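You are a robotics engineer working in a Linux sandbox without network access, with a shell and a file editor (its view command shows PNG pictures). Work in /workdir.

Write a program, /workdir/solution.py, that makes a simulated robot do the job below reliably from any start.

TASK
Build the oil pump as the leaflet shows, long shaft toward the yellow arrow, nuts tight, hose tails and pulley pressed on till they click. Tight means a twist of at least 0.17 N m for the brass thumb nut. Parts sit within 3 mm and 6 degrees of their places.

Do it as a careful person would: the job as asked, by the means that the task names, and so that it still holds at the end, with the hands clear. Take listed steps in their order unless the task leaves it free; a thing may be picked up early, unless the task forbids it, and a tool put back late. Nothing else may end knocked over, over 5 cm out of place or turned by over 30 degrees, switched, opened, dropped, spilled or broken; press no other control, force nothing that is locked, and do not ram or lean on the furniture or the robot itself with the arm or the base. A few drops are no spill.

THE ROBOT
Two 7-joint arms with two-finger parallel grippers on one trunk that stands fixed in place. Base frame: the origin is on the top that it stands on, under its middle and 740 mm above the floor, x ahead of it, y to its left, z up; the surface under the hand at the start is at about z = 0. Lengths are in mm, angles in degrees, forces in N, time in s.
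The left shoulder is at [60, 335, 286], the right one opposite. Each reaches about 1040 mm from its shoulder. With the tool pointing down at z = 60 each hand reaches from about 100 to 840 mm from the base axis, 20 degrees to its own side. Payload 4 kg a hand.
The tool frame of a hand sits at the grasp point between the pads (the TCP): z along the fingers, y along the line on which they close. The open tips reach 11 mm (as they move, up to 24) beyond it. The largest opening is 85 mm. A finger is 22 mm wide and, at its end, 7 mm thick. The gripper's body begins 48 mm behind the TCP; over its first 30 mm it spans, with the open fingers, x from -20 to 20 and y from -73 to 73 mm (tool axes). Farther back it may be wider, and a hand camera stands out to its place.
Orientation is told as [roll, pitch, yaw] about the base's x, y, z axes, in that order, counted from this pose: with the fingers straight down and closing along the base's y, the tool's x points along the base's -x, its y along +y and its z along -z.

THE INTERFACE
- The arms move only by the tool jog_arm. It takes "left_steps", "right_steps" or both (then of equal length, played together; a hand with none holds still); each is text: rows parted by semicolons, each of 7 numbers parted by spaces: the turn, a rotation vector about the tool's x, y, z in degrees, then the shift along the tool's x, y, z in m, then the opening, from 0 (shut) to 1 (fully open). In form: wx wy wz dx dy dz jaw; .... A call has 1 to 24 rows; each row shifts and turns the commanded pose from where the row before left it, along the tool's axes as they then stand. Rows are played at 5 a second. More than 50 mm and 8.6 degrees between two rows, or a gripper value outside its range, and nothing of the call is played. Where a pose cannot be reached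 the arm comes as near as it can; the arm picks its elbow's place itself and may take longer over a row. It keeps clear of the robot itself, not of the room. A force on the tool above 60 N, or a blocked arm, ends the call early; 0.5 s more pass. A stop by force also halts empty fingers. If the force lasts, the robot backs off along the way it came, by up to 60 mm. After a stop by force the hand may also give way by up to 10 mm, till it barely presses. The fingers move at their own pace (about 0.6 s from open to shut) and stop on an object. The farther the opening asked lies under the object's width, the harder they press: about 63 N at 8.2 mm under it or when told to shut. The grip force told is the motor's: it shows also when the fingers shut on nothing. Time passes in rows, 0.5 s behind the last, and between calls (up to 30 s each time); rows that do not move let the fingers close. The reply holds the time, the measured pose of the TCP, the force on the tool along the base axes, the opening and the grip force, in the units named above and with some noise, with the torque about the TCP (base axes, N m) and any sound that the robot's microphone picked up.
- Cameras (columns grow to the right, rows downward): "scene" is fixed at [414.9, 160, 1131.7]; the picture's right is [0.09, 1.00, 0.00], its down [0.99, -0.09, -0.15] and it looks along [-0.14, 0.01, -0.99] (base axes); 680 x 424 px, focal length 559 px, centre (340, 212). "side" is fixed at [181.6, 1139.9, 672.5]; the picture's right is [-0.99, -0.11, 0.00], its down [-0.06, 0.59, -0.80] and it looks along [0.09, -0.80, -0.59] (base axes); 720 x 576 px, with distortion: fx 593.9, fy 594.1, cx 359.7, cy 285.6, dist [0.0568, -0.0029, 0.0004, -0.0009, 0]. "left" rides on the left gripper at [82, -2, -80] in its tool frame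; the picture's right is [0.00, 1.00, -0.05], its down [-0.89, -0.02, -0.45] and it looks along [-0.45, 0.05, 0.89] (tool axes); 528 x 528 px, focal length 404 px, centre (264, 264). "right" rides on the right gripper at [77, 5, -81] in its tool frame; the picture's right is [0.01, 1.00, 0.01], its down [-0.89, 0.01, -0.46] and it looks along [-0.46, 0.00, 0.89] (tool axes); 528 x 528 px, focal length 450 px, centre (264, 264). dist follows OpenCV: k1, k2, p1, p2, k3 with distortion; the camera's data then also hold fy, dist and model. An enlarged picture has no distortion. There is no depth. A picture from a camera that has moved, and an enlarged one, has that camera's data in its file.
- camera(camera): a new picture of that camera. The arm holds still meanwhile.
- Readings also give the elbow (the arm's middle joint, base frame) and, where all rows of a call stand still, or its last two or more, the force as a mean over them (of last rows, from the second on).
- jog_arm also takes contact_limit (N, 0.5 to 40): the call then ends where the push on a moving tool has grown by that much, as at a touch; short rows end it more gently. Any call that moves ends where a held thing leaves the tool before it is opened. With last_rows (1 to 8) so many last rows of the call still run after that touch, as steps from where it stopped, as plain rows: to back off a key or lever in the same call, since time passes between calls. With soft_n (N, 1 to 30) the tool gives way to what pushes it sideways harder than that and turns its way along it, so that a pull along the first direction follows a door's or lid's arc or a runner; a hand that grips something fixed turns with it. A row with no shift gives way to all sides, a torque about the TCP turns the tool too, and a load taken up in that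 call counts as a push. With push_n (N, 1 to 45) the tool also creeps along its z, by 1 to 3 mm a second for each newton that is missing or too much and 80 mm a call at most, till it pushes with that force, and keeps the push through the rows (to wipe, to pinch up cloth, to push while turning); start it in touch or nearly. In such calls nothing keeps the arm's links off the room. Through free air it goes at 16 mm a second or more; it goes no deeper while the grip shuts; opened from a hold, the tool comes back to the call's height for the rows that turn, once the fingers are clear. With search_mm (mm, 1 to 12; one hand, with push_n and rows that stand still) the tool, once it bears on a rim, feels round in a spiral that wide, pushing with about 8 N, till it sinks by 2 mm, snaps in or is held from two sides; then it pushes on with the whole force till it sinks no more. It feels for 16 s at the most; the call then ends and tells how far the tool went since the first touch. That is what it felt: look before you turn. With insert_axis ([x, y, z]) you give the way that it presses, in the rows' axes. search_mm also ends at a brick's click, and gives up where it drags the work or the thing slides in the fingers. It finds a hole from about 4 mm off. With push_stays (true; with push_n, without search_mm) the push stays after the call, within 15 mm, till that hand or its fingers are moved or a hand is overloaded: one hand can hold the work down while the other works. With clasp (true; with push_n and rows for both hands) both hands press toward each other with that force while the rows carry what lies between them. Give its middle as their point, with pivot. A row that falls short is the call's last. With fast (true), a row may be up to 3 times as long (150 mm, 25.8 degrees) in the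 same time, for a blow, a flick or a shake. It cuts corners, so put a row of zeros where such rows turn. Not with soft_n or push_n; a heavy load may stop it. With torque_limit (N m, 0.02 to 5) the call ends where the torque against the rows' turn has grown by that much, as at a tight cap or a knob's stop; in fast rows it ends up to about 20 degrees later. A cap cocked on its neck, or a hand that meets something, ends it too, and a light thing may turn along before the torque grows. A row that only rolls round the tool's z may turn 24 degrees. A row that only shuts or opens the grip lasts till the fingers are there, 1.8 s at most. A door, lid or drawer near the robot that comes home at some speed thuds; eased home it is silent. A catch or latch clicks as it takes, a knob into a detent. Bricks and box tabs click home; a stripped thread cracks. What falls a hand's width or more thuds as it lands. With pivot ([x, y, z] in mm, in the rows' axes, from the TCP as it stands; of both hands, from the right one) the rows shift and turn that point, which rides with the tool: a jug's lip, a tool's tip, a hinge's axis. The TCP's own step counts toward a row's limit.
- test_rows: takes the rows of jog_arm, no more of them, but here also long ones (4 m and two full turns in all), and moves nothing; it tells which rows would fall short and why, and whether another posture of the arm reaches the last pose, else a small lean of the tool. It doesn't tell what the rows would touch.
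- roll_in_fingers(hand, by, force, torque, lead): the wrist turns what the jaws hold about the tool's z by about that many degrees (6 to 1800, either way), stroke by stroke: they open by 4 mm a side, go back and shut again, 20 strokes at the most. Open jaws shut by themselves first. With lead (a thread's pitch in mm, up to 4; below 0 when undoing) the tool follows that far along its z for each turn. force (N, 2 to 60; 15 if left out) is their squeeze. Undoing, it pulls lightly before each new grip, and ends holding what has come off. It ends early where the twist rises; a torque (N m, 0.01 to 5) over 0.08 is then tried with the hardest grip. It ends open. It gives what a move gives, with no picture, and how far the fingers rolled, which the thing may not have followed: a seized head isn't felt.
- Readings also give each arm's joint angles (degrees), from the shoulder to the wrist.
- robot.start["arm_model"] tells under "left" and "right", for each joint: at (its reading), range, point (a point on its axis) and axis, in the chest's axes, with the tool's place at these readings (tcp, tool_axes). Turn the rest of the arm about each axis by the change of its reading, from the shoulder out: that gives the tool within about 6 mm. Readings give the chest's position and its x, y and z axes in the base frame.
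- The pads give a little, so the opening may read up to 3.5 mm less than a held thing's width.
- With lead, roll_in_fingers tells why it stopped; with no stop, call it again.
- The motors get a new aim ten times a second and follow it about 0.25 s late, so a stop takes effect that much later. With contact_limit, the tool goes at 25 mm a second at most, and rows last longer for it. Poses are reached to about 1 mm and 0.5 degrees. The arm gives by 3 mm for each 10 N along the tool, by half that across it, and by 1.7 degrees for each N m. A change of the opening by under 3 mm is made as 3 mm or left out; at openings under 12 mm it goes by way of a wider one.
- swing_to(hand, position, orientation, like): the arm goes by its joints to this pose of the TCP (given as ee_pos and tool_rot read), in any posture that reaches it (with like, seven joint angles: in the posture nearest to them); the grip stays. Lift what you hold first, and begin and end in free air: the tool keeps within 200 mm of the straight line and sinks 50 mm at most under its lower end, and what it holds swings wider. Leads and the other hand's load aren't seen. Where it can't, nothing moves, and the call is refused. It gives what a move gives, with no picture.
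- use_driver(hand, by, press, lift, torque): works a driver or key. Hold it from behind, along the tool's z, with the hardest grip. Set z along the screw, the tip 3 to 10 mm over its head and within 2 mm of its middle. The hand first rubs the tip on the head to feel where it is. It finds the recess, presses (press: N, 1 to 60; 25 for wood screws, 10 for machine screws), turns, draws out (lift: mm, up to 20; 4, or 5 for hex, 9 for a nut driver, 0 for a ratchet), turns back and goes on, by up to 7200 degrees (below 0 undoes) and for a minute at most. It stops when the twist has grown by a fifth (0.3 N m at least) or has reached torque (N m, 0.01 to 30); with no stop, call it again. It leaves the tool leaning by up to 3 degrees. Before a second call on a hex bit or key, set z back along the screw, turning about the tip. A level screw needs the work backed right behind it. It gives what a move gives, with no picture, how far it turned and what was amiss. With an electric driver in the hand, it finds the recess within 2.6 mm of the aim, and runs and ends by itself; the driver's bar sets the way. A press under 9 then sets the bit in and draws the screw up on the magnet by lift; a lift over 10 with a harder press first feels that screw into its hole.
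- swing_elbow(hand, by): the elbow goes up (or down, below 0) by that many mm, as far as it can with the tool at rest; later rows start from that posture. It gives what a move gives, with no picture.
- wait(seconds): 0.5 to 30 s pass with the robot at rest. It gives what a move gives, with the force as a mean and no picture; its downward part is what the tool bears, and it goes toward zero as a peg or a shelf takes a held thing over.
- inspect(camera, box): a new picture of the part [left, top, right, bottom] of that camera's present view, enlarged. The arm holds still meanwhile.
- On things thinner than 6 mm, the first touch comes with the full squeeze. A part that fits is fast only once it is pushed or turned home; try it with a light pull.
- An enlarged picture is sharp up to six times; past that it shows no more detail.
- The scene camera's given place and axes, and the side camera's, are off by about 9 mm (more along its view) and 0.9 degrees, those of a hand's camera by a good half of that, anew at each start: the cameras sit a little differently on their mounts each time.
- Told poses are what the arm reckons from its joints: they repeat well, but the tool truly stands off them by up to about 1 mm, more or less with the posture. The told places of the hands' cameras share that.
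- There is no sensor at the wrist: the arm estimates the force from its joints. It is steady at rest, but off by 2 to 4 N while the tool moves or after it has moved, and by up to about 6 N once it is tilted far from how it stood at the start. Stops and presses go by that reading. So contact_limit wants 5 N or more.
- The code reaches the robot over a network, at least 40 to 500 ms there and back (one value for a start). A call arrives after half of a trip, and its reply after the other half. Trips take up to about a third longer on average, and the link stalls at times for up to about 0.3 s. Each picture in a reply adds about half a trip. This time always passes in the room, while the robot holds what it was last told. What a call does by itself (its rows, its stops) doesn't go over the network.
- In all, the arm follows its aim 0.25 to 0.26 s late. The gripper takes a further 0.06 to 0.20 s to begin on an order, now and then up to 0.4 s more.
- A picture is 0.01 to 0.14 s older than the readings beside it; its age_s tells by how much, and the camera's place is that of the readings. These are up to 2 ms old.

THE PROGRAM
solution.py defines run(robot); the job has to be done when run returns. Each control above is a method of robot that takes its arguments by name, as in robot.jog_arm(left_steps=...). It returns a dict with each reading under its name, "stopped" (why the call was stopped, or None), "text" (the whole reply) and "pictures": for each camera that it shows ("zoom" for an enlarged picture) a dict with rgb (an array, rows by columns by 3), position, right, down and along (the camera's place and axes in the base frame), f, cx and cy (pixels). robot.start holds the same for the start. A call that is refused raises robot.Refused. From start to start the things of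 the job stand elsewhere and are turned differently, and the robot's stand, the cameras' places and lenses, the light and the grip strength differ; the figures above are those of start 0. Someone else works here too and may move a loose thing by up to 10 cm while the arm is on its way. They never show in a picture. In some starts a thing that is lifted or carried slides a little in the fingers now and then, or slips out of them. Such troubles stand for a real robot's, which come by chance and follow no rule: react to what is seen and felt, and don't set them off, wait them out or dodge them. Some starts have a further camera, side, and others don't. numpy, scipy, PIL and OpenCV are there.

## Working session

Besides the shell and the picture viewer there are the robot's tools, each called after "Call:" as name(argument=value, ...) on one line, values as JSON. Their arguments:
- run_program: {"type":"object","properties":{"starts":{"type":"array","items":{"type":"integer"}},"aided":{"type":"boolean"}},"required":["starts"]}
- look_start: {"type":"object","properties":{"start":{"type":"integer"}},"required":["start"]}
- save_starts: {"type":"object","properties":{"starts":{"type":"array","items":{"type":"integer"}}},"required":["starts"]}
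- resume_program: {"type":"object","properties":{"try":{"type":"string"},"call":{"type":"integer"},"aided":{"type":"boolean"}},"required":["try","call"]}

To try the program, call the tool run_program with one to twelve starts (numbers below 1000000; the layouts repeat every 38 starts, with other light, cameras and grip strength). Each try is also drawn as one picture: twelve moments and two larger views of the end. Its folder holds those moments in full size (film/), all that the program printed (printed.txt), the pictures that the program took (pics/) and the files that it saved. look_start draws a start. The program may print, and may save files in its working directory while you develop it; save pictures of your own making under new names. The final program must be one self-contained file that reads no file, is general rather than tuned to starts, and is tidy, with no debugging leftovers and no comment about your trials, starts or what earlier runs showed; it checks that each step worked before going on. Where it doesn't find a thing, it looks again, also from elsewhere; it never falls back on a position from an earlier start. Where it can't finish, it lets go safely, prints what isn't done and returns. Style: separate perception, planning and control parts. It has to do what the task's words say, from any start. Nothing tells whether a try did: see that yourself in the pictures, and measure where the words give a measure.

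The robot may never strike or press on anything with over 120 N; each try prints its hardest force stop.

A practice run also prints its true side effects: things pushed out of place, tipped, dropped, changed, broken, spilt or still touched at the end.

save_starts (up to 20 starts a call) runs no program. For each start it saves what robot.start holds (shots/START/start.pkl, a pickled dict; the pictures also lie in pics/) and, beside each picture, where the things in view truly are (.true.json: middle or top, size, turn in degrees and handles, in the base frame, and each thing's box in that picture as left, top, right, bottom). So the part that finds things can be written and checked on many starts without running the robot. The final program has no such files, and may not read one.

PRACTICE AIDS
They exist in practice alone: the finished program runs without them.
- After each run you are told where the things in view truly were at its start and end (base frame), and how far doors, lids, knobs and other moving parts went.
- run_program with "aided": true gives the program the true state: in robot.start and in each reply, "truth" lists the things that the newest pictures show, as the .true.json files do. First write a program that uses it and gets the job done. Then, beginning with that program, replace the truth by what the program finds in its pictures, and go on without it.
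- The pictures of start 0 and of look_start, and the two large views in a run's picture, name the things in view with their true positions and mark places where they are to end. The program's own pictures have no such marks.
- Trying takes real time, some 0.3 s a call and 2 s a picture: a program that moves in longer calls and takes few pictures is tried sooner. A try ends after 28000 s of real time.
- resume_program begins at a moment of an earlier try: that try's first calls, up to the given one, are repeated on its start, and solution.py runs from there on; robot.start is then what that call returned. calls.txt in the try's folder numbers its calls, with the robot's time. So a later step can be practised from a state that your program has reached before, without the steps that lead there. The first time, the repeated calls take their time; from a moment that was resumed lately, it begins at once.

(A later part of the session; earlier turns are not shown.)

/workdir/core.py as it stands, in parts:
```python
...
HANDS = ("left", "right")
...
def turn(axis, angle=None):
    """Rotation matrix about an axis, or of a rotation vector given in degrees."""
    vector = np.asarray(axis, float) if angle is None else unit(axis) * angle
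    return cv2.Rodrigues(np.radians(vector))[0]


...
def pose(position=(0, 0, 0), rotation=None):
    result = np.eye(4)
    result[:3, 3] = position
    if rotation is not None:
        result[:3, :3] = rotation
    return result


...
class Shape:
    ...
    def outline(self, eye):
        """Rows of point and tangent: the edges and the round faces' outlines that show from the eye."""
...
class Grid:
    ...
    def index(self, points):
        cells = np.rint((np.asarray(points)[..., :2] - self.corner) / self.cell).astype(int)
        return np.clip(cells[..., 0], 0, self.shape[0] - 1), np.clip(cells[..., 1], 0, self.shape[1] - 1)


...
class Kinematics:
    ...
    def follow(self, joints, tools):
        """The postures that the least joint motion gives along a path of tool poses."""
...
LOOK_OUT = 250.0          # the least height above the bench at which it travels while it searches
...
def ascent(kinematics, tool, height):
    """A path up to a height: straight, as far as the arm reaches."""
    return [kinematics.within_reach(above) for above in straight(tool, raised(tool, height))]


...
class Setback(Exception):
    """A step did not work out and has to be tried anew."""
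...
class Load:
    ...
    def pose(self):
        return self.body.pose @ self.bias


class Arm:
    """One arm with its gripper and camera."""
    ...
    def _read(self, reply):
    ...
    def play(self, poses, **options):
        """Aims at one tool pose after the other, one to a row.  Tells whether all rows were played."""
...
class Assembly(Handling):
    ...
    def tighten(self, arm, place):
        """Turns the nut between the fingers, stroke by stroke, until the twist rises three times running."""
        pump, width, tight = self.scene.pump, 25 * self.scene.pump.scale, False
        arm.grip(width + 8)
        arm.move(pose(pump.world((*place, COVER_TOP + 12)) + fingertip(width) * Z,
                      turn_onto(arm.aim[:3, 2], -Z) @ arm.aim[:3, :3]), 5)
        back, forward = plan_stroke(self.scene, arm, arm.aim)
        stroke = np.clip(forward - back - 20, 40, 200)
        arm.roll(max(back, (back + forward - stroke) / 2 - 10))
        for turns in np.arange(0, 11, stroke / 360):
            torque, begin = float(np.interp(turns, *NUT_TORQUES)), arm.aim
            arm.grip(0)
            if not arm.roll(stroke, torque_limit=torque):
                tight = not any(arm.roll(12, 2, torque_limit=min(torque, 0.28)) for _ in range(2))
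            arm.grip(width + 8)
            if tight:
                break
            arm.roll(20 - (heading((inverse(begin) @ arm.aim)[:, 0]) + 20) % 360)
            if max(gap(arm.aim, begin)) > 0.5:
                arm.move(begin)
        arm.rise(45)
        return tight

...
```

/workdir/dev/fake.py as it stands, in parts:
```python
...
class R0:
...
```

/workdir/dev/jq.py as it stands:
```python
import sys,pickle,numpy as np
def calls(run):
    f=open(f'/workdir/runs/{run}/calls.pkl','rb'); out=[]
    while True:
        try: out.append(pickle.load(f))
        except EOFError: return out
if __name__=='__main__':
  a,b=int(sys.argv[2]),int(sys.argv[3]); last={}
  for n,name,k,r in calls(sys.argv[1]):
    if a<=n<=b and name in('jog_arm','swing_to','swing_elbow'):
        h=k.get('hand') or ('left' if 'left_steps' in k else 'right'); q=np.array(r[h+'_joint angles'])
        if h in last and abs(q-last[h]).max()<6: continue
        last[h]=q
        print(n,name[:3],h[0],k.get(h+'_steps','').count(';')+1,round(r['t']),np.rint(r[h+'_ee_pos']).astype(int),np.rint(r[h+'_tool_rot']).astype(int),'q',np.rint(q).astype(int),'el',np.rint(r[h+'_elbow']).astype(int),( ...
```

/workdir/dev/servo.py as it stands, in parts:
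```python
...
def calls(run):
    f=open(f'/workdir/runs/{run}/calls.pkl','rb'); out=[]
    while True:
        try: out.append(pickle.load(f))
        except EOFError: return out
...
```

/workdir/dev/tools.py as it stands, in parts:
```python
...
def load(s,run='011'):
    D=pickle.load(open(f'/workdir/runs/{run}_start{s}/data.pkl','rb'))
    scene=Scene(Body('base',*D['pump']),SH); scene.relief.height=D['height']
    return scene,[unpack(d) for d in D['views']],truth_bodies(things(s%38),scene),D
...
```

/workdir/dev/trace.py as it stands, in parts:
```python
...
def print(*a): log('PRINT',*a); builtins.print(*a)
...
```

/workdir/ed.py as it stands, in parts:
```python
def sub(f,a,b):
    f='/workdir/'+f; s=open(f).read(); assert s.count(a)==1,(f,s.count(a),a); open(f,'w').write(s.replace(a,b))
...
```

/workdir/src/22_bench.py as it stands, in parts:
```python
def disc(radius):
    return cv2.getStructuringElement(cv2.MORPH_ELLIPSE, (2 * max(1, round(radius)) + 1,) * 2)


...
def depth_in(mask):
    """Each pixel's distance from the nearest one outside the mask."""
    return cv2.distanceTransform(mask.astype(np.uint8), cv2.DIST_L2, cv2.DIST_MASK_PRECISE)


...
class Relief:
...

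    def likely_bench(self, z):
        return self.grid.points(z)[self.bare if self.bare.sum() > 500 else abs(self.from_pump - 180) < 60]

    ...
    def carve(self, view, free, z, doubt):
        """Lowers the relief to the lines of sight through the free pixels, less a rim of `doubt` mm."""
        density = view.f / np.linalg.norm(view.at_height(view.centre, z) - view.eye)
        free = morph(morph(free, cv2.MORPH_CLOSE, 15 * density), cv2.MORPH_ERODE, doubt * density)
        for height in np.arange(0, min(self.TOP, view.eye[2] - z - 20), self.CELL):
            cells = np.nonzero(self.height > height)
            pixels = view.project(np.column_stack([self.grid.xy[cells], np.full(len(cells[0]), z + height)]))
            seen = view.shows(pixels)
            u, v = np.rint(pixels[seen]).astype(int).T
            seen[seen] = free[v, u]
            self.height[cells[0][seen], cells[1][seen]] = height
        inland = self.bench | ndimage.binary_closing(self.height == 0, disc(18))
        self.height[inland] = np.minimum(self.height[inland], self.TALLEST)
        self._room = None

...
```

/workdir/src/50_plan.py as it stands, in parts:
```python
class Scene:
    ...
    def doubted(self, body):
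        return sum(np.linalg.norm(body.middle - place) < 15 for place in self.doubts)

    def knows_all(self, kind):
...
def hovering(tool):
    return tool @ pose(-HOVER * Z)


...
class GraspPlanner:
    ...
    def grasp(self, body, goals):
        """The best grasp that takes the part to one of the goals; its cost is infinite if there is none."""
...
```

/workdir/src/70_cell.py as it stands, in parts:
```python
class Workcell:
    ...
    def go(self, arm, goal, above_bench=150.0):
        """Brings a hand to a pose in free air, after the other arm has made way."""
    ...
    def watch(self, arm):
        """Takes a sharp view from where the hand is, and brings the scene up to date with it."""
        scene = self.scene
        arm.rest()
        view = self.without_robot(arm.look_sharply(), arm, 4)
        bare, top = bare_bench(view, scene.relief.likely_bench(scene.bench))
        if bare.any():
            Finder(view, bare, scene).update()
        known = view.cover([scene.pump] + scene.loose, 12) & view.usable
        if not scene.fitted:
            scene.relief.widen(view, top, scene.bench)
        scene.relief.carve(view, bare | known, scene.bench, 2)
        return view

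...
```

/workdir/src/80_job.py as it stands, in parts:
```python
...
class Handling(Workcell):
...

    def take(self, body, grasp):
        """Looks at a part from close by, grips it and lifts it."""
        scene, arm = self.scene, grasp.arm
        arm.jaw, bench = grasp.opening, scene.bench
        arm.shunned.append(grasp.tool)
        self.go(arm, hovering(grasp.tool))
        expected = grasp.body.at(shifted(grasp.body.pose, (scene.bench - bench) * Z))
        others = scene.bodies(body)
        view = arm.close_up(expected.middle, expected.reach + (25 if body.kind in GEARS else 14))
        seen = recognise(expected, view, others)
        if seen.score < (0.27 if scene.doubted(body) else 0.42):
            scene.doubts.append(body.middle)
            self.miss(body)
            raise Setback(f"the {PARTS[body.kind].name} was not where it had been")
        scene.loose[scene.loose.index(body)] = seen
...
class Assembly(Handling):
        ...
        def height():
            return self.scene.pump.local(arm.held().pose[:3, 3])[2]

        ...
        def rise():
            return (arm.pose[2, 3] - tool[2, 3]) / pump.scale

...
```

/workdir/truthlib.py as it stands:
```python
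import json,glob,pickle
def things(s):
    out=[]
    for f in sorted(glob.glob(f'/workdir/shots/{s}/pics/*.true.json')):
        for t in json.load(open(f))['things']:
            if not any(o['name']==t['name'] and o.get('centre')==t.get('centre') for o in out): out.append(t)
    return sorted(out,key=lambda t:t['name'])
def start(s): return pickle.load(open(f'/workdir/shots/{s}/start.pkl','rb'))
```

```bash
cd /workdir; cp -r src src_029; python3 - <<'E'
from ed import *
sub('src/22_bench.py','''    def likely_bench(self, z):''','''    def inland(self, point):
        """How far a point lies inside the bench's outline."""
        return depth_in(self.bench)[self.grid.index(point)] * self.CELL

    def likely_bench(self, z):''')
sub('src/22_bench.py','''        inland = self.bench | ndimage.binary_closing(self.height == 0, disc(18))
        self.height[inland] = np.minimum(self.height[inland], self.TALLEST)''','''        enclosed = self.bench | ndimage.binary_closing(self.height == 0, disc(18))
        self.height[enclosed] = np.minimum(self.height[enclosed], self.TALLEST)''')
sub('src/50_plan.py','''        return sum(np.linalg.norm(body.middle - place) < 15 for place in self.doubts)
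''','''        """How much speaks against a part being where it was seen: vain tries there, and a place at the bench's edge."""
        tries = sum(np.linalg.norm(body.middle - place) < 15 for place in self.doubts)
        return tries + 3 * (self.relief.inland(body.middle) < 45)
''')
sub('src/70_cell.py','''        scene.relief.carve(view, bare | known, scene.bench, 2)
''','''        joined = ndimage.binary_propagation(top, mask=bare)      # a translucent can looks like a piece of bench
        scene.relief.carve(view, joined | known, scene.bench, 2)
''')
sub('src/80_job.py','''    def take(self, body, grasp):
''','''    def hover_over(self, body, grasp):
        """Brings the hand to where it looks at a part before taking it.  Onto a doubtful one it feels its way down."""
        scene, arm, hover = self.scene, grasp.arm, hovering(grasp.tool)
        try:
            if not scene.doubted(body):
                return self.go(arm, hover)
            way_up = ascent(arm.kinematics, hover, scene.bench + LOOK_OUT)
            self.go(arm, way_up[-1])
            if not arm.play(way_up[::-1] + [hover] * 2, contact_limit=10):
                arm.rise(30)
                raise Setback(f"something stood in the way of the {arm.hand} hand")
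        except Setback:
            scene.doubts.append(body.middle)
            arm.shunned += [grasp.tool] * 5
            raise

    def take(self, body, grasp):
''')
sub('src/80_job.py','''        self.go(arm, hovering(grasp.tool))
        expected''','''        self.hover_over(body, grasp)
        expected''')
E
python3 build.py; ./lg.sh 029_start1185 330 620 200 | grep -n "=====" ; grep -c . runs/029_start1185/log.txt; grep "=====" runs/029_start1185/log.txt
```

```text
195: #522 ===== nut (-50,-34)
262: #584 ===== nut (50,-34)
913
356 #73 ===== bush (18, 0)
443 #97 ===== bush (-18, 0)
492 #120 ===== dowel (52, 0)
582 #162 ===== dowel (-52, 0)
651 #195 ===== case (0, 0)
702 #213 ===== long gear (18, 0)
760 #234 ===== short gear (-18, 0)
797 #251 ===== cover (0, 0)
884 #273 ===== nut (50, 34)
1592 #522 ===== nut (-50, -34)
1858 #584 ===== nut (50, -34)
2110 #644 ===== nut (-50, 34)
2373 #718 ===== hose tail (0, 32)
2592 #768 ===== hose tail (0, -32)
2785 #821 ===== pulley (18, 0)
```

```bash
cd /workdir; awk '{n=substr($2,2)+0} n>=273 && n<=372' runs/029_start1185/log.txt | cut -d' ' -f2- | sed 's/, /,/g; s/  */ /g; s/the torque against the turn grew.*/TQ/; s/torque_limit/tl/; s/contact_limit/cl/' | cut -c1-190
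```

```text
#273 pump [-0.43 -0.11 -0.12] score 0.769
#273 seated cover [-0.03 -0.11 0.31] [ 0.23 0.02 -0.29] score 0.556
#273 ===== nut (50,34)
#273 chosen left cost 20.94 direct True open 37.362 width 23.362 tilt 0.0 [428.16 311.23 3.11]
#274 jog_ r 3 t 582.3 [293.9,-7.6,258.8] [-0.3,0.1,-3.0] F [0.3,0.8,-1.6] M [-0.18,0.16,-0.14] o 66.3 0.0 q3 -1.1 
#275 swin r 1 {'position': [427.38,-428.33,370.0],'orientation': [0.0,0.0,-115.0],'like': [-15.2,9.1,0.0,84.9,-0.0,86.0,80.2]} t 586.4 [427.8,-428.9,370.4] [0.0,0.2,-115.0] F [-0.9,1.7,-1.3]
#276 jog_ r 3 t 587.9 [427.8,-428.4,370.3] [-0.1,0.2,-114.9] F [-1.0,1.7,-1.2] M [-0.27,0.05,-0.04] o 66.3 0.0 q3 1.3 
#277 jog_ l 12 t 591.3 [428.3,311.0,116.7] [-0.2,0.0,119.9] F [-1.5,-1.0,-0.8] M [0.29,-0.27,0.12] o 37.5 0.0 q3 -2.3 
#278 recognise nut -> nut [0.61 0.81 0.01] ang 0.011 tilt 0.0 score 0.757
#279 jog_ l 2 {'cl': 12} t 594.3 [428.7,311.5,81.4] [-0.2,0.0,120.0] F [-0.5,-0.5,0.0] M [0.17,-0.17,0.12] o 37.5 0.2 q3 -2.1 
#280 jog_ l 11 {'cl': 9} t 597.5 [428.6,312.2,26.6] [-0.2,-0.1,120.0] F [0.3,-0.8,-0.1] M [0.18,-0.02,0.08] o 37.5 0.1 q3 -1.6 
#281 jog_ l 1 t 599.0 [428.9,312.2,27.0] [0.1,0.3,120.0] F [-1.0,-0.7,1.0] M [0.09,-0.23,0.0] o 21.7 33.6 q3 -2.3 
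#282 held False [-0.01 -0.08 -0.25] [-0.13 0. -0.02] score 0.75
#282 held False [ 0.18 0.02 -0.23] [-0.14 0. -0.03] score 0.75
#283 jog_ l 6 t 601.8 [428.8,311.8,52.7] [0.1,0.3,120.0] F [-1.1,-0.2,-2.4] M [0.05,-0.17,-0.09] o 21.7 33.8 q3 -2.8 
#284 jog_ l 13 t 605.4 [264.3,40.8,117.3] [0.2,0.1,-168.2] F [-0.2,0.1,0.0] M [0.07,-0.21,0.11] o 21.7 33.7 q3 60.5 
#285 held True [-0.05 -0.21 -0.04] [ 0. -0.01 -0. ] score 0.78
#286 jog_ l 3 t 607.6 [264.7,40.7,103.4] [0.2,0.1,-167.7] F [-1.4,-0.1,0.2] M [0.06,-0.11,0.08] o 21.7 34.0 q3 58.4 
#287 pump [0.03 0.81 0.05] score 0.595
#288 jog_ l 1 {'cl': 10} t 609.6 [263.5,40.9,98.8] [0.3,0.4,-167.7] F [-0.1,-1.6,-0.5] M [0.36,-0.11,0.1] o 21.7 33.4 q3 57.8 
#289 jog_ l 5 {'cl': 8} t 611.6 [263.3,41.2,92.2] [0.4,0.5,-167.7] F [-0.7,-0.7,-0.5] M [0.25,-0.2,0.1] o 21.7 33.8 q3 56.6 stopped in row 5 (left hand): the force on the tool changed by as 
#289 lowered True [50.47 33.64 36.95]
#290 jog_ l 1 t 612.7 [263.3,41.2,92.2] [0.4,0.5,-167.7] F [-1.6,0.3,4.7] M [0.27,-0.19,0.1] o 21.7 33.8 q3 56.6 
#291 jog_ l 1 t 613.8 [263.3,41.2,92.2] [0.4,0.5,-167.7] F [-0.8,-0.9,-0.9] M [0.25,-0.2,0.1] o 21.7 34.1 q3 56.5 
#292 jog_ l 1 t 615.1 [263.3,41.2,92.1] [0.4,0.5,-167.7] F [-1.1,-0.8,-1.0] M [0.24,-0.22,0.1] o 31.6 0.1 q3 56.5 
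#293 jog_ l 2 t 616.4 [263.3,40.8,88.1] [0.2,0.1,-167.7] F [-0.5,-0.2,-0.1] M [0.07,-0.07,0.02] o 31.6 0.0 q3 55.7 
#294 jog_ l 1 t 618.0 [263.2,40.9,88.1] [0.2,0.1,-167.7] F [-0.4,-0.4,0.3] M [0.13,0.0,0.0] o 21.7 33.6 q3 55.7 
#295 jog_ l 5 {'tl': 0.42} t 620.4 [263.3,41.1,88.0] [0.1,0.1,152.2] F [-0.4,2.5,0.1] M [0.12,-0.13,-0.01] o 21.7 33.5 q3 44.8 
#296 jog_ l 1 t 621.7 [263.4,40.7,88.1] [0.1,0.1,152.2] F [-1.0,1.1,-0.7] M [-0.09,-0.24,-0.01] o 31.6 0.0 q3 44.8 
#297 jog_ l 5 t 623.6 [263.3,40.5,88.4] [0.0,0.1,-167.3] F [-1.1,-0.1,-0.4] M [0.11,-0.31,0.02] o 31.6 0.1 q3 55.9 
#298 jog_ l 1 t 624.9 [263.4,40.8,88.4] [-0.1,0.1,-167.4] F [-1.5,1.1,-0.1] M [0.08,-0.35,0.09] o 21.7 33.2 q3 55.9 
#299 jog_ l 5 {'tl': 0.42} t 626.9 [263.4,41.0,88.3] [-0.1,0.1,152.3] F [-2.1,-0.6,-0.4] M [0.14,-0.27,0.04] o 21.7 33.9 q3 44.8 
#300 jog_ l 1 t 628.2 [263.3,39.8,88.3] [-0.1,0.1,152.4] F [-0.8,-0.5,-0.4] M [0.14,-0.13,0.1] o 31.6 0.0 q3 44.8 
#301 jog_ l 5 t 630.0 [263.4,40.6,87.9] [0.0,0.1,-167.3] F [0.2,0.0,0.7] M [0.13,-0.04,0.01] o 31.6 0.1 q3 55.9 
#302 jog_ l 1 t 631.5 [263.4,40.7,88.4] [0.0,0.1,-167.5] F [-0.7,2.2,0.3] M [0.15,-0.18,-0.01] o 21.7 33.6 q3 55.9 
#303 jog_ l 5 {'tl': 0.42} t 633.5 [263.4,40.9,88.3] [-0.1,0.1,152.6] F [-0.4,0.5,-0.2] M [0.24,-0.12,0.12] o 21.7 33.6 q3 45.0 
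#304 jog_ l 1 t 634.8 [263.1,40.0,88.4] [-0.1,0.1,152.4] F [-1.6,-0.1,-0.4] M [0.02,-0.19,0.08] o 31.6 0.1 q3 44.9 
#305 jog_ l 5 t 636.7 [262.9,40.5,88.8] [0.1,0.1,-167.4] F [-0.6,-1.3,-0.1] M [0.34,-0.1,0.05] o 31.6 0.1 q3 55.8 
#306 jog_ l 1 t 638.4 [262.8,40.8,88.9] [0.0,0.0,-167.5] F [-0.6,0.0,0.1] M [0.35,-0.06,0.05] o 21.7 33.7 q3 55.7 
#307 jog_ l 5 {'tl': 0.42} t 640.2 [262.9,41.2,88.8] [-0.2,0.0,152.5] F [0.3,1.1,0.2] M [0.29,-0.03,0.05] o 21.7 34.4 q3 45.0 
#308 jog_ l 1 t 641.5 [262.7,40.1,88.9] [-0.2,0.1,152.5] F [-0.5,-0.6,-0.1] M [0.17,-0.09,0.08] o 31.6 0.1 q3 45.0 
#309 jog_ l 5 t 643.4 [263.1,40.4,88.1] [0.0,0.1,-167.5] F [-2.3,-1.2,0.0] M [0.37,-0.31,-0.01] o 31.6 0.1 q3 55.6 
#310 jog_ l 1 t 644.8 [263.0,40.6,88.1] [0.0,0.0,-167.6] F [-2.2,-0.7,0.1] M [0.27,-0.29,0.07] o 21.7 33.5 q3 55.6 
#311 jog_ l 5 {'tl': 0.42} t 646.6 [262.9,41.3,88.0] [-0.2,0.1,152.3] F [-1.5,1.5,0.3] M [0.32,-0.4,0.07] o 21.7 33.7 q3 44.7 
#312 jog_ l 1 t 648.0 [263.2,40.4,88.0] [-0.2,0.1,152.3] F [-0.6,0.2,-0.4] M [0.05,-0.19,0.06] o 31.6 0.1 q3 44.7 
#313 jog_ l 5 t 649.9 [263.5,40.6,89.0] [0.0,0.1,-167.6] F [-0.3,-0.2,-0.2] M [0.17,-0.12,-0.02] o 31.6 0.2 q3 56.4 
#314 jog_ l 1 t 651.4 [263.5,40.8,88.9] [-0.1,0.1,-167.7] F [-0.4,0.2,0.1] M [0.23,-0.1,-0.02] o 21.7 33.9 q3 56.3 
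#315 jog_ l 5 {'tl': 0.42} t 653.3 [263.5,41.1,88.8] [-0.1,0.1,152.2] F [-0.5,1.1,-0.8] M [0.28,-0.23,0.05] o 21.7 33.9 q3 45.4 
#316 jog_ l 1 t 654.6 [262.8,40.0,88.7] [-0.1,0.1,152.2] F [-0.5,-0.9,-0.5] M [0.22,-0.13,0.06] o 31.6 0.0 q3 45.3 
#317 jog_ l 5 t 656.6 [262.7,40.4,88.4] [0.0,0.1,-167.3] F [0.0,-0.6,-0.1] M [0.22,-0.12,0.07] o 31.6 0.1 q3 56.2 
#318 jog_ l 1 t 657.9 [263.0,40.7,88.2] [0.0,0.1,-167.4] F [-0.4,0.8,0.4] M [0.2,-0.01,0.04] o 21.7 33.6 q3 56.1 
#319 jog_ l 5 {'tl': 0.42} t 659.8 [263.0,41.2,88.0] [-0.2,0.0,152.5] F [-0.6,1.9,-0.2] M [0.14,-0.16,0.09] o 21.7 33.4 q3 45.2 
#320 jog_ l 1 t 661.1 [263.3,40.7,88.2] [0.2,0.1,152.3] F [-0.5,-1.3,0.2] M [0.19,-0.08,0.06] o 31.6 0.1 q3 44.8 
#321 jog_ l 5 t 663.0 [262.9,40.6,88.1] [0.0,0.0,-167.4] F [-0.9,-0.6,-0.9] M [0.21,-0.17,-0.01] o 31.6 0.2 q3 56.2 
#322 jog_ l 1 t 664.5 [263.0,40.7,88.2] [-0.1,0.0,-167.6] F [-0.2,1.7,-0.7] M [0.01,0.0,0.05] o 21.7 34.0 q3 56.2 
#323 jog_ l 5 {'tl': 0.42} t 666.5 [263.0,41.2,88.1] [-0.2,0.1,152.2] F [-0.2,1.4,-0.4] M [0.06,-0.08,0.06] o 21.7 34.2 q3 45.0 
#324 jog_ l 1 t 667.8 [263.3,40.8,88.3] [-0.2,0.1,152.2] F [-0.8,-0.7,0.0] M [0.14,-0.11,0.07] o 31.6 0.1 q3 45.0 
#325 jog_ l 5 t 669.6 [263.1,40.6,88.3] [0.0,0.1,-167.3] F [-0.8,0.4,-0.8] M [0.02,-0.2,0.04] o 31.6 0.1 q3 56.3 
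#326 jog_ l 1 t 671.0 [263.1,40.7,88.5] [-0.1,0.1,-167.4] F [-0.9,0.8,-0.1] M [0.13,-0.13,-0.04] o 21.7 33.8 q3 56.3 
#327 jog_ l 5 {'tl': 0.42} t 673.0 [263.1,41.1,88.4] [-0.1,0.2,152.2] F [-0.7,3.3,0.6] M [-0.06,-0.17,0.1] o 21.7 33.9 q3 45.2 
#328 jog_ l 1 t 674.3 [262.7,40.1,88.5] [-0.1,0.2,152.2] F [-1.7,-0.3,-0.3] M [0.09,-0.2,0.12] o 31.6 0.1 q3 45.2 
#329 jog_ l 5 t 676.2 [263.1,40.5,87.9] [0.0,0.1,-167.5] F [-1.2,0.2,-0.2] M [0.03,-0.17,0.01] o 31.6 0.0 q3 56.0 
#330 jog_ l 1 t 677.7 [263.0,40.6,89.0] [-0.1,0.1,-167.6] F [-1.0,0.4,1.0] M [0.22,-0.14,-0.02] o 21.7 33.4 q3 56.2 
#331 jog_ l 5 {'tl': 0.42} t 679.5 [263.0,40.9,88.9] [-0.1,0.2,152.5] F [-1.8,0.4,2.3] M [0.15,-0.19,0.03] o 21.7 33.8 q3 45.5 
#332 jog_ l 1 t 681.0 [263.6,40.9,88.2] [-0.1,0.2,152.5] F [-1.2,-0.8,-0.1] M [0.12,-0.31,0.07] o 31.6 0.1 q3 45.4 
#333 jog_ l 5 t 683.0 [263.2,40.5,88.0] [0.1,0.1,-167.3] F [-0.7,-0.6,-0.8] M [0.17,-0.11,0.0] o 31.6 0.1 q3 56.1 
#334 jog_ l 1 t 684.6 [263.2,40.9,88.0] [0.0,0.1,-167.4] F [-2.5,0.3,-0.4] M [0.3,-0.29,0.04] o 21.7 33.3 q3 56.1 
#335 jog_ l 5 {'tl': 0.42} t 686.7 [263.2,41.2,87.9] [-0.1,0.2,152.5] F [1.5,2.3,0.2] M [0.2,0.13,0.06] o 21.7 33.3 q3 44.9 
#336 jog_ l 1 t 687.9 [263.6,40.6,88.4] [-0.1,0.2,152.4] F [-0.2,-0.5,-0.7] M [0.15,-0.01,0.1] o 31.6 0.0 q3 44.9 
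#337 jog_ l 5 t 689.9 [262.6,40.0,89.0] [0.2,0.1,-167.5] F [-0.4,-0.6,0.7] M [0.21,-0.16,-0.02] o 31.6 0.0 q3 55.8 
#338 jog_ l 1 t 691.2 [262.8,40.7,89.1] [0.0,0.1,-167.6] F [0.3,1.8,1.4] M [0.24,-0.01,-0.02] o 21.7 34.0 q3 55.8 
#339 jog_ l 5 {'tl': 0.42} t 693.1 [262.8,41.2,89.0] [0.0,0.1,152.1] F [-1.0,2.6,-0.3] M [-0.02,-0.28,0.03] o 21.7 33.9 q3 44.5 
#340 jog_ l 1 t 694.4 [262.7,40.0,88.7] [0.0,0.1,152.6] F [-1.1,-0.2,-0.8] M [0.16,-0.28,0.06] o 31.6 0.0 q3 44.7 
#341 jog_ l 5 t 696.3 [263.0,40.9,88.0] [0.1,0.2,-167.6] F [-0.9,-0.3,-0.7] M [0.1,-0.17,0.11] o 31.6 0.1 q3 56.5 
#342 jog_ l 1 t 697.6 [263.0,40.8,87.9] [0.1,0.2,-167.5] F [-0.6,0.3,-0.4] M [-0.02,-0.08,0.1] o 21.7 33.8 q3 56.5 
#343 jog_ l 5 {'tl': 0.42} t 699.5 [263.0,41.2,87.8] [0.0,0.2,152.3] F [-0.5,1.9,0.3] M [0.25,-0.15,0.05] o 21.7 33.6 q3 45.4 
#344 jog_ l 1 t 700.9 [263.1,40.5,87.9] [0.0,0.2,152.3] F [-0.2,-0.8,-0.9] M [0.11,-0.02,0.03] o 31.6 0.0 q3 45.4 
#345 jog_ l 5 t 702.8 [263.1,40.6,88.5] [0.2,0.2,-167.7] F [-2.2,0.3,0.0] M [0.02,-0.39,0.07] o 31.6 0.0 q3 56.3 
#346 jog_ l 1 t 704.3 [263.0,40.8,88.5] [0.1,0.2,-167.6] F [-2.5,0.2,0.7] M [0.16,-0.39,-0.01] o 21.7 34.5 q3 56.3 
#347 jog_ l 5 {'tl': 0.42} t 706.2 [263.0,41.1,88.4] [0.0,0.2,152.2] F [-1.3,2.5,1.3] M [0.11,-0.32,0.12] o 21.7 33.5 q3 45.3 
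#348 jog_ l 1 t 707.5 [262.9,40.1,88.7] [0.0,0.2,152.2] F [-1.8,-0.5,-0.2] M [0.16,-0.3,0.21] o 31.6 0.2 q3 45.3 
#349 jog_ l 5 t 709.5 [263.0,40.6,88.4] [0.2,0.2,-167.5] F [-1.5,-0.4,-0.5] M [0.08,-0.19,0.16] o 31.6 0.1 q3 56.0 
#350 jog_ l 1 t 710.8 [262.8,40.6,88.5] [0.1,0.2,-167.5] F [-1.9,-0.3,0.1] M [0.18,-0.19,0.11] o 21.7 33.7 q3 56.0 
#351 jog_ l 5 {'tl': 0.42} t 712.7 [263.0,41.2,88.3] [0.0,0.2,152.3] F [-0.3,2.5,0.4] M [0.2,-0.14,0.19] o 21.7 34.8 q3 45.0 
#352 jog_ l 1 t 714.0 [263.5,40.7,88.5] [0.0,0.2,152.2] F [-1.2,-0.7,0.3] M [0.27,-0.2,0.12] o 31.6 0.1 q3 45.1 
#353 jog_ l 5 t 716.0 [262.7,40.3,88.4] [0.2,0.2,-167.4] F [-0.8,0.1,0.0] M [0.12,-0.18,0.07] o 31.6 0.2 q3 56.0 
#354 jog_ l 1 t 717.5 [262.6,40.7,88.3] [0.0,0.2,-167.6] F [-2.1,1.1,1.0] M [0.22,-0.28,0.1] o 21.7 33.7 q3 56.0 
#355 jog_ l 5 {'tl': 0.42} t 719.4 [262.5,41.3,88.2] [-0.1,0.1,152.4] F [-2.5,2.8,0.4] M [0.22,-0.14,0.08] o 21.7 33.4 q3 45.0 
#356 jog_ l 1 t 721.2 [262.6,41.3,88.2] [0.0,0.1,152.4] F [-0.1,-0.1,-0.8] M [0.11,-0.06,0.06] o 31.6 0.1 q3 44.9 
#357 jog_ l 5 t 723.1 [263.1,40.1,88.9] [0.1,0.1,-167.3] F [-0.5,0.1,0.2] M [0.14,0.03,-0.02] o 31.6 0.0 q3 55.9 
#358 jog_ l 1 t 724.4 [263.1,40.7,88.7] [0.0,0.1,-167.5] F [-1.2,1.6,0.5] M [0.35,0.01,0.12] o 21.7 33.8 q3 55.9 
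#359 jog_ l 5 {'tl': 0.42} t 726.4 [263.1,41.0,88.6] [0.0,0.1,152.3] F [-0.5,1.2,-0.4] M [0.35,-0.14,0.0] o 21.7 34.4 q3 44.8 
#360 jog_ l 1 t 727.7 [263.0,39.9,88.7] [0.0,0.1,152.3] F [-1.1,-0.6,-0.6] M [0.23,-0.16,0.11] o 31.6 0.1 q3 44.8 
#361 jog_ l 5 t 729.6 [262.7,40.3,88.2] [0.1,0.1,-167.6] F [-1.1,-0.1,0.5] M [0.05,-0.11,0.04] o 31.6 0.0 q3 55.6 
#362 jog_ l 1 t 731.1 [262.7,40.7,88.5] [0.1,0.1,-167.7] F [-1.0,0.2,0.9] M [0.2,-0.13,0.07] o 21.7 34.1 q3 55.6 
#363 jog_ l 5 {'tl': 0.42} t 733.0 [263.0,41.5,88.5] [0.0,0.1,152.3] F [-2.9,2.7,0.9] M [0.1,-0.2,0.09] o 21.7 34.3 q3 44.4 
#364 jog_ l 1 t 734.4 [262.7,40.3,88.2] [0.0,0.1,152.2] F [-0.8,-0.6,-0.2] M [0.29,-0.02,0.08] o 31.6 0.0 q3 44.3 
#365 jog_ l 5 t 736.3 [263.5,40.7,88.2] [0.2,0.0,-167.5] F [-0.8,-0.4,0.1] M [0.14,-0.1,0.06] o 31.6 0.0 q3 55.1 
#366 jog_ l 1 t 737.8 [263.6,41.0,88.2] [0.1,0.0,-167.7] F [-1.2,0.8,0.8] M [0.2,-0.12,0.1] o 21.7 33.8 q3 55.1 
#367 jog_ l 5 {'tl': 0.42} t 739.8 [263.6,41.0,88.1] [0.0,0.0,152.3] F [-1.2,-0.6,0.4] M [0.28,-0.16,0.11] o 21.7 33.9 q3 44.0 
#368 jog_ l 1 t 741.2 [263.6,40.8,88.1] [0.0,0.0,152.4] F [-1.7,-1.7,-0.2] M [0.4,-0.21,0.14] o 31.6 0.0 q3 44.1 
#369 jog_ l 5 t 743.2 [263.0,40.6,88.1] [0.2,0.1,-167.3] F [-1.5,-0.9,-0.5] M [0.33,-0.23,0.2] o 31.6 0.1 q3 55.2 
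#370 jog_ l 1 t 744.5 [263.0,40.9,88.3] [0.1,0.1,-167.4] F [-2.0,-0.3,0.0] M [0.38,-0.15,0.15] o 21.7 34.2 q3 55.2 
#371 jog_ l 5 {'tl': 0.42} t 746.5 [262.9,41.1,88.4] [0.0,0.1,152.3] F [-0.1,1.7,-0.1] M [0.23,-0.14,0.18] o 21.7 34.5 q3 44.0 
#372 jog_ l 1 t 747.8 [262.6,40.2,88.3] [0.0,0.1,152.2] F [-0.9,-0.6,-0.8] M [0.22,-0.17,0.14] o 31.6 0.1 q3 44.0 
```

```bash
cd /workdir/dev; export OMP_NUM_THREADS=1; python3 jq.py 029_start1185 282 296 | cut -c1-160;  cd ..; awk '{n=substr($2,2)+0} n>=470 && n<=522' runs/029_start1185/log.txt | grep -E "torque|felt|seated|PRINT" | cut -d' ' -f2- | sed 's/, /,/g; s/  */ /g; s/torque_limit/tl/; s/contact_limit/cl/' | cut -c1-200; echo; awk '{n=substr($2,2)+0} n>=560 && n<=640' runs/029_start1203/log.txt | grep -E "torque|felt|seated|PRINT|REFUSED|swin|=====" | cut -d' ' -f2- | sed 's/, /,/g; s/  */ /g; s/torque_limit/tl/; s/contact_limit/cl/' | cut -c1-260
```

```text
283 jog l 6 602 [429 312  53] [  0   0 120] q [  0  32  -3 120   2  27  55] el [285 334 641] 
284 jog l 13 605 [264  41 117] [   0    0 -168] q [ 98  32  60 121 -39  48 -25] el [ 39 101 638] 
295 jog l 5 620 [263  41  88] [  0   0 152] q [ 87  31  45 123 -35  39  10] el [ 78 108 643] 
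#471 jog_ l 5 {'tl': 0.42} t 916.7 [263.3,41.0,88.1] [-0.3,0.2,152.4] F [-1.3,-0.1,-0.6] M [0.0,-0.35,-0.04] o 22.3 33.6 q3 45.1 
#475 jog_ l 5 {'tl': 0.42} t 924.5 [263.4,40.8,87.9] [-0.2,0.1,152.2] F [-0.9,-0.6,1.5] M [0.2,-0.22,0.02] o 22.3 33.7 q3 44.8 
#479 jog_ l 5 {'tl': 0.42} t 930.5 [263.5,41.0,88.2] [0.0,0.1,-174.9] F [-0.1,-0.5,-0.1] M [0.16,-0.04,0.29] o 22.0 33.9 q3 53.3 stopped in row 3 (left hand): the torque grew by the amount asked =M 
#480 jog_ l 6 {'tl': 0.28} t 933.3 [263.8,41.0,88.2] [0.0,0.3,173.5] F [1.1,-2.5,-0.9] M [0.15,-0.35,0.18] o 23.2 34.2 q3 49.7 
#485 jog_ l 5 {'tl': 0.42} t 940.3 [263.8,41.0,88.3] [-0.1,0.1,-174.5] F [-0.6,0.2,-0.3] M [0.03,-0.18,0.28] o 22.0 34.1 q3 52.7 stopped in row 3 (left hand): the torque grew by the amount asked =M 
#486 jog_ l 6 {'tl': 0.28} t 941.6 [263.8,41.0,88.3] [-0.1,0.2,-174.6] F [-0.8,0.0,0.4] M [0.12,-0.16,0.26] o 22.0 34.2 q3 52.5 stopped in row 2 (left hand): the torque grew by the amount asked =M 
#487 jog_ l 6 {'tl': 0.28} t 944.4 [264.3,40.9,88.2] [0.0,0.2,173.7] F [-1.9,-0.7,-0.7] M [0.18,-0.43,0.29] o 23.2 33.9 q3 48.9 
#492 jog_ l 5 {'tl': 0.42} t 952.8 [263.0,41.0,88.2] [-0.3,0.1,151.5] F [-0.2,1.2,0.0] M [0.33,-0.15,0.0] o 22.3 33.9 q3 43.5 
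#496 jog_ l 5 {'tl': 0.42} t 958.8 [263.4,40.9,88.2] [0.0,0.2,-177.7] F [-0.7,0.1,0.4] M [-0.02,-0.15,0.16] o 22.3 33.6 q3 51.0 stopped in row 3 (left hand): the torque grew by the amount asked =M 
#497 jog_ l 6 {'tl': 0.28} t 961.7 [263.3,40.9,88.0] [-0.1,0.2,170.7] F [-1.1,-0.5,0.9] M [0.19,-0.25,0.32] o 23.2 34.0 q3 47.4 
#501 jog_ l 5 {'tl': 0.42} t 967.5 [262.7,40.9,88.4] [0.1,0.2,-174.6] F [-0.8,-1.2,0.1] M [0.1,-0.06,0.22] o 22.0 33.9 q3 51.2 stopped in row 3 (left hand): the torque grew by the amount asked =M 
#502 jog_ l 6 {'tl': 0.28} t 970.0 [263.1,41.0,88.2] [0.1,0.2,173.5] F [-0.2,0.1,0.5] M [0.21,-0.03,0.27] o 23.2 33.6 q3 47.5 
#507 jog_ l 5 {'tl': 0.42} t 978.1 [263.9,40.8,88.2] [-0.2,0.3,151.6] F [-0.4,-2.7,-0.1] M [0.55,-0.11,-0.06] o 22.9 33.4 q3 42.2 
#511 jog_ l 5 {'tl': 0.42} t 984.6 [263.7,40.9,87.9] [0.0,0.2,-176.0] F [-0.7,-1.2,-0.3] M [0.11,-0.21,0.24] o 22.0 34.1 q3 50.3 stopped in row 3 (left hand): the torque grew by the amount asked =M 
#512 jog_ l 6 {'tl': 0.28} t 985.9 [263.7,40.9,87.9] [0.0,0.2,-176.1] F [-0.6,-0.2,-0.9] M [0.02,-0.1,0.24] o 22.0 33.7 q3 50.1 stopped in row 2 (left hand): the torque grew by the amount asked =M 
#513 jog_ l 6 {'tl': 0.28} t 988.8 [264.2,40.8,87.8] [0.0,0.3,172.0] F [-1.3,-0.5,0.3] M [0.05,-0.24,0.32] o 23.2 33.6 q3 46.3 
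#517 jog_ l 5 {'tl': 0.42} t 994.3 [264.5,41.1,88.0] [0.0,0.3,-176.1] F [-1.6,0.2,-0.4] M [0.09,-0.35,0.15] o 22.0 33.2 q3 49.6 stopped in row 3 (left hand): the torque grew by the amount asked =M 
#518 jog_ l 6 {'tl': 0.28} t 995.5 [264.6,41.1,88.0] [0.0,0.3,-176.2] F [0.2,-0.5,0.9] M [0.15,0.06,0.2] o 22.0 33.9 q3 49.3 stopped in row 2 (left hand): the torque grew by the amount asked =M 
#519 jog_ l 6 {'tl': 0.28} t 996.8 [264.7,41.1,88.0] [0.1,0.3,-176.3] F [-1.0,-0.3,-0.9] M [0.14,-0.32,0.19] o 22.0 34.2 q3 49.2 stopped in row 2 (left hand): the torque grew by the amount asked =M 
#522 seated nut [ 0.11 -0. 0.66] [-0.07 0.4 -0.02] score 0.851

#560 swin l 1 {'position': [452.18,-267.18,186.98],'orientation': [0.0,51.0,120.0],'like': [54.9,38.7,0.0,99.0,24.9,-9.4,-21.4]} t 1286.3 [452.1,-266.6,187.3] [0.1,51.2,120.0] F [0.1,-1.1,1.2] M [-0.21,-0.15,0.03] o 32.3 0.1 q3 -2.0 
#569 swin l 1 {'position': [470.4,-220.67,204.33],'orientation': [1.16,47.88,127.82],'like': [52.9,34.0,0.0,101.1,11.2,-3.1,-11.7]} t 1300.6 [470.2,-220.4,204.2] [1.0,47.8,127.7] F [0.3,-0.6,0.4] M [-0.12,-0.03,-0.1] o 11.8 59.9 q3 1.1 
#570 REFUSED swing_to it found no way there; nothing moved
#571 swin l 1 {'position': [427.11,-112.08,204.2],'orientation': [3.6,39.83,137.78],'like': [51.8,23.4,0.6,114.9,50.4,2.7,-57.5]} t 1303.4 [427.1,-111.9,204.2] [3.4,40.0,137.5] F [0.8,-0.2,1.1] M [-0.07,0.18,-0.2] o 11.8 60.1 q3 -1.3 
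#572 swin l 1 {'position': [398.11,-4.45,204.33],'orientation': [2.06,37.78,147.01],'like': [49.9,13.0,0.0,128.8,81.9,8.4,-95.2]} t 1306.3 [398.4,-4.8,204.1] [2.1,37.7,147.0] F [1.4,-1.0,-0.1] M [-0.15,0.01,-0.15] o 11.8 59.9 q3 -0.2 
#573 REFUSED swing_to it found no way there; nothing moved
#574 swin l 1 {'position': [410.86,100.55,215.0],'orientation': [-2.71,31.72,163.42],'like': [45.6,7.5,-0.1,128.2,46.4,24.2,-69.4]} t 1309.1 [410.7,100.8,215.4] [-2.6,31.6,163.7] F [1.1,-1.0,-0.9] M [-0.09,-0.18,0.08] o 11.8 59.5 q3 -2.0 
#575 swin l 1 {'position': [322.03,151.39,204.33],'orientation': [0.33,13.26,174.77],'like': [41.4,2.0,0.0,127.7,11.7,40.0,-44.5]} t 1311.8 [322.1,151.9,204.3] [0.5,13.3,174.6] F [0.4,-0.9,0.3] M [-0.07,-0.08,0.03] o 11.8 59.3 q3 -5.1 
#576 swin l 1 {'position': [314.64,127.27,204.33],'orientation': [-1.76,-20.04,-160.32],'like': [26.0,20.2,0.0,106.1,-13.8,69.9,-38.8]} t 1314.2 [314.7,127.5,204.0] [-1.9,-20.2,-160.3] F [0.6,-0.5,1.1] M [0.18,-0.06,-0.08] o 11.8 59.5 q3 -1.4 
#577 swin l 1 {'position': [263.87,68.68,204.33],'orientation': [0.1,-44.99,-146.64],'like': [19.8,28.4,0.0,109.4,-35.7,76.1,-33.6]} t 1316.2 [263.7,69.1,204.7] [0.2,-45.1,-146.4] F [-0.4,-0.3,-0.2] M [0.19,-0.1,-0.13] o 11.8 59.8 q3 -0.9 
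#589 seated hose tail [-0. -0.06 0.06] [0.1 0.08 0.58] score 0.798
#589 ===== hose tail (0,-32)
#613 swin r 1 {'position': [420.44,109.75,356.53],'orientation': [-11.65,-9.6,172.91],'like': [42.6,33.8,0.0,52.5,-14.8,90.8,-51.2]} t 1394.3 [420.9,109.7,357.0] [-11.7,-9.7,172.8] F [0.4,-1.5,-3.1] M [0.04,-0.01,-0.21] o 11.8 59.8 q3 -1.8 
#614 swin r 1 {'position': [320.96,44.44,356.53],'orientation': [1.55,-59.72,122.24],'like': [20.3,23.4,0.0,97.0,-57.3,85.5,-58.0]} t 1397.3 [321.1,44.5,356.3] [1.2,-59.7,122.6] F [1.1,0.5,-2.8] M [0.01,0.26,0.11] o 11.8 59.8 q3 -0.3 
#628 seated hose tail [-0.02 0.15 0.04] [-0.45 -0.23 -0.96] score 0.638
#628 ===== pulley (18,0)
#630 swin l 1 {'position': [357.22,439.06,355.71],'orientation': [5.97,6.0,175.27],'like': [-28.4,-1.0,0.0,99.1,-8.4,80.2,34.8]} t 1423.4 [357.5,439.2,355.3] [6.0,5.9,175.4] F [-0.2,-0.1,1.1] M [-0.18,-0.34,-0.1] o 20.1 0.1 q3 -7.5 
#631 swin l 1 {'position': [358.85,226.49,301.9],'orientation': [17.33,-2.15,-167.11],'like': [2.0,-0.7,0.0,111.1,-18.7,68.2,-8.5]} t 1426.5 [358.5,226.2,301.8] [17.1,-2.0,-167.1] F [0.9,-0.4,0.4] M [-0.05,-0.02,-0.1] o 20.1 0.1 q3 -21.9 
#632 swin l 1 {'position': [347.43,14.47,236.41],'orientation': [16.62,-17.33,-154.32],'like': [30.8,16.4,0.0,106.3,-28.6,55.8,-43.1]} t 1429.6 [347.2,14.6,236.2] [16.7,-17.0,-154.5] F [-0.6,-1.3,0.5] M [0.32,-0.08,-0.14] o 19.8 0.0 q3 -0.9 
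#633 swin l 1 {'position': [303.11,-196.76,188.6],'orientation': [8.71,-26.29,-143.88],'like': [51.4,36.7,0.0,83.8,-32.5,55.6,-71.7]} t 1431.9 [302.6,-196.9,188.3] [8.7,-26.3,-144.2] F [-0.3,0.3,0.0] M [0.07,-0.11,-0.1] o 19.8 0.1 q3 -1.1 
#634 swin l 1 {'position': [222.38,-362.73,188.6],'orientation': [0.0,-30.0,-135.0],'like': [64.9,53.7,0.0,50.7,-30.6,67.6,-100.1]} t 1434.2 [222.0,-362.4,188.4] [0.0,-30.1,-135.1] F [-0.7,-0.5,0.7] M [0.2,-0.06,-0.13] o 19.8 0.1 q3 -0.7 
```

```bash
cd /workdir/dev; export OMP_NUM_THREADS=1; cat > q23.py <<'E'
from fake import *
from servo import calls
import os
np.set_printoptions(precision=0,floatmode='maxprec')
# jog calls after which the joints differ much from the least-motion prediction
for run in sorted(os.path.basename(r) for p in sys.argv[1:] for r in glob.glob(f'/workdir/runs/{p}*')):
    if not os.path.exists(f'/workdir/runs/{run}/start.pkl'): continue
    r=R0.__new__(R0); r.start=pickle.load(open(f'/workdir/runs/{run}/start.pkl','rb')); A={h:Arm(r,h) for h in HANDS}
    try: C=list(calls(run))
    except Exception as e: continue
    for n,name,k,rep in C:
        if name not in('jog_arm','swing_to'): continue
        h=k.get('hand') or ('left' if 'left_steps' in k else 'right'); a=A[h]; q0,p=a.joints,a.pose; a._read(rep)
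        if name=='jog_arm' and not rep['stopped'] and (abs(a.joints[2]-q0[2])>15):
            P=[]
            for row in k[h+'_steps'].split(';'):
                x=np.array(row.split(),float); p=p@pose(x[3:6]*1000,turn(x[:3])); P.append(p)
            Q=np.array(a.kinematics.follow(q0,P))
            if abs(Q[-1,2]-a.joints[2])>15: print(run,n,h[0],len(P),'q0',q0,'pred',Q[-1],'got',a.joints,'maxq4',Q[:,3].max().round(),'minq6',abs(Q[:,5]).min().round(),'minq2',abs(Q[:,1]).min().round(),'rate',abs(np.diff(Q,axis=0)).max(0))
print(a.kinematics.limits.T)
E
python3 q23.py 025 027 029 | cut -c1-230
```

```text
025_start1028 352 l 19 q0 [ 1.  9.  1. 85.  0. 86. 80.] pred [  76.   32.   11.  100.   -8.   48. -121.] got [  94.   36.   40.  101.  -29.   53. -102.] maxq4 100.0 minq6 48.0 minq2 10.0 rate [ 5.  2.  2.  1.  1.  3. 12.]
025_start1037 604 r 8 q0 [ 81.  13.  20. 132.  -8.  36. -98.] pred [ 47.  23.  14. 121. -16.  44. -27.] got [ 36.  24.  -2. 120.  -8.  44. -36.] maxq4 129.0 minq6 40.0 minq2 13.0 rate [ 6.  3.  1.  2.  2.  3. 13.]
025_start1055 609 r 10 q0 [ 52.   5.  -6. 116.   6.  34.  -3.] pred [  97.   37.   18.  116.   54.   30. -123.] got [115.  44.  46. 116.  13.  20. -86.] maxq4 116.0 minq6 30.0 minq2 8.0 rate [ 7.  6.  5.  2.  6.  6. 16.]
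025_start1057 646 l 18 q0 [-10.  10. -12.  85.   2.  86.  79.] pred [ 71.  62.  -3.  45.  28.  72. -92.] got [ 85.  65.  39.  46. -12.  70. -74.] maxq4 92.0 minq6 67.0 minq2 12.0 rate [ 7.  6.  2. 10.  3.  3. 16.]
025_start1059 553 l 6 q0 [ 58.  48.  -7. 115. -34. -38.  18.] pred [ 95.  26.  43. 107. -24.   5.   3.] got [106.  32.  62. 108. -74.  13.  49.] maxq4 115.0 minq6 5.0 minq2 21.0 rate [13.  6. 20.  3. 54. 13. 52.]
025_start1062 581 r 24 q0 [-12.   9.   3.  85.  -0.  86. -79.] pred [  58.   46.   13.   98. -136.   20.  137.] got [ 19.  61. -56.  96. -54. -31.  91.] maxq4 119.0 minq6 2.0 minq2 4.0 rate [12.  6. 15.  7. 17. 10. 20.]
027_start1150 366 l 13 q0 [-39.  38. -14. 108.  16.  35.  30.] pred [ 14.  16. -17. 132.   8.  33. -69.] got [ 33.  14.   7. 133.  -4.  33. -56.] maxq4 132.0 minq6 33.0 minq2 13.0 rate [ 8.  4.  2.  5.  2.  7. 14.]
027_start1150 517 r 10 q0 [ 23.  27. -12. 113.   8.  41. -41.] pred [  47.    9.  -12.  112.   30.   59. -105.] got [  62.    8.    6.  112.   26.   57. -101.] maxq4 112.0 minq6 48.0 minq2 9.0 rate [ 5.  4.  1.  5.  5.  7. 13.]
029_start1178 273 l 15 q0 [-54.  46. -13.  88.  13.  47. 127.] pred [ 10.  10.  -3. 130.   1.  41.  -7.] got [ 35.  10.  26. 130.  -7.  41.   3.] maxq4 130.0 minq6 41.0 minq2 10.0 rate [ 6.  3.  1.  4.  1.  6. 13.]
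029_start1181 678 l 5 q0 [ -55.   31.    3.  132. -112.   54.  161.] pred [ -54.   55.    4.  132. -125.   66.  184.] got [ -41.   57.   22.  132. -124.   79.  175.] maxq4 133.0 minq6 57.0 minq2 38.0 rate [0. 7. 0. 1. 4. 4. 7.]
029_start1181 792 r 14 q0 [ 6.  9.  8. 85. -1. 86.  2.] pred [  60.   15.   -8.  137.   -7.   20. -147.] got [  91.   16.   30.  138.  -33.   24. -118.] maxq4 137.0 minq6 20.0 minq2 8.0 rate [ 5.  4.  2.  5.  1.  9. 14.]
029_start1185 284 l 13 q0 [  0.  32.  -3. 120.   2.  27.  55.] pred [ 61.  22.   8. 120.  -5.  38. -62.] got [ 98.  32.  60. 121. -39.  48. -25.] maxq4 120.0 minq6 35.0 minq2 20.0 rate [ 7.  5.  1.  3.  1.  8. 14.]
029_start1185 668 l 14 q0 [  3.  41.  -4. 100.   4.  39.  50.] pred [ 66.  30.   5. 105.  -3.  45. -57.] got [ 80.  32.  26. 106. -18.  46. -42.] maxq4 115.0 minq6 44.0 minq2 22.0 rate [ 8.  4.  1.  5.  1.  7. 13.]
029_start1187 335 l 15 q0 [-10.  -2.  -9.  97.  -0.  85.  81.] pred [ 61.  35. -13.  91.   9.  55. -77.] got [ 75.  34.  10.  91.  -7.  55. -63.] maxq4 96.0 minq6 55.0 minq2 2.0 rate [ 6.  3.  3.  1.  1.  3. 14.]
029_start1191 364 r 11 q0 [ 45.  36.  -1. 110.   1.  34. -32.] pred [ -3.  14.  -6. 132.   3.  35.  56.] got [-18.  15. -24. 131.  10.  36.  47.] maxq4 132.0 minq6 35.0 minq2 12.0 rate [ 8.  5.  1.  4.  1.  8. 15.]
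029_start1194 129 r 24 q0 [-32.  39.  21.  88. -54.  54. -72.] pred [-45.  41.  -7.  99. -47.  27. 111.] got [-63.  47. -36.  98.   2.  20.  70.] maxq4 140.0 minq6 27.0 minq2 11.0 rate [ 3.  4.  2.  8.  4.  3. 12.]
[[-175. -126. -175.    2. -175. -117. -175.]
 [ 175.  126.  175.  145.  175.  117.  175.]]
```

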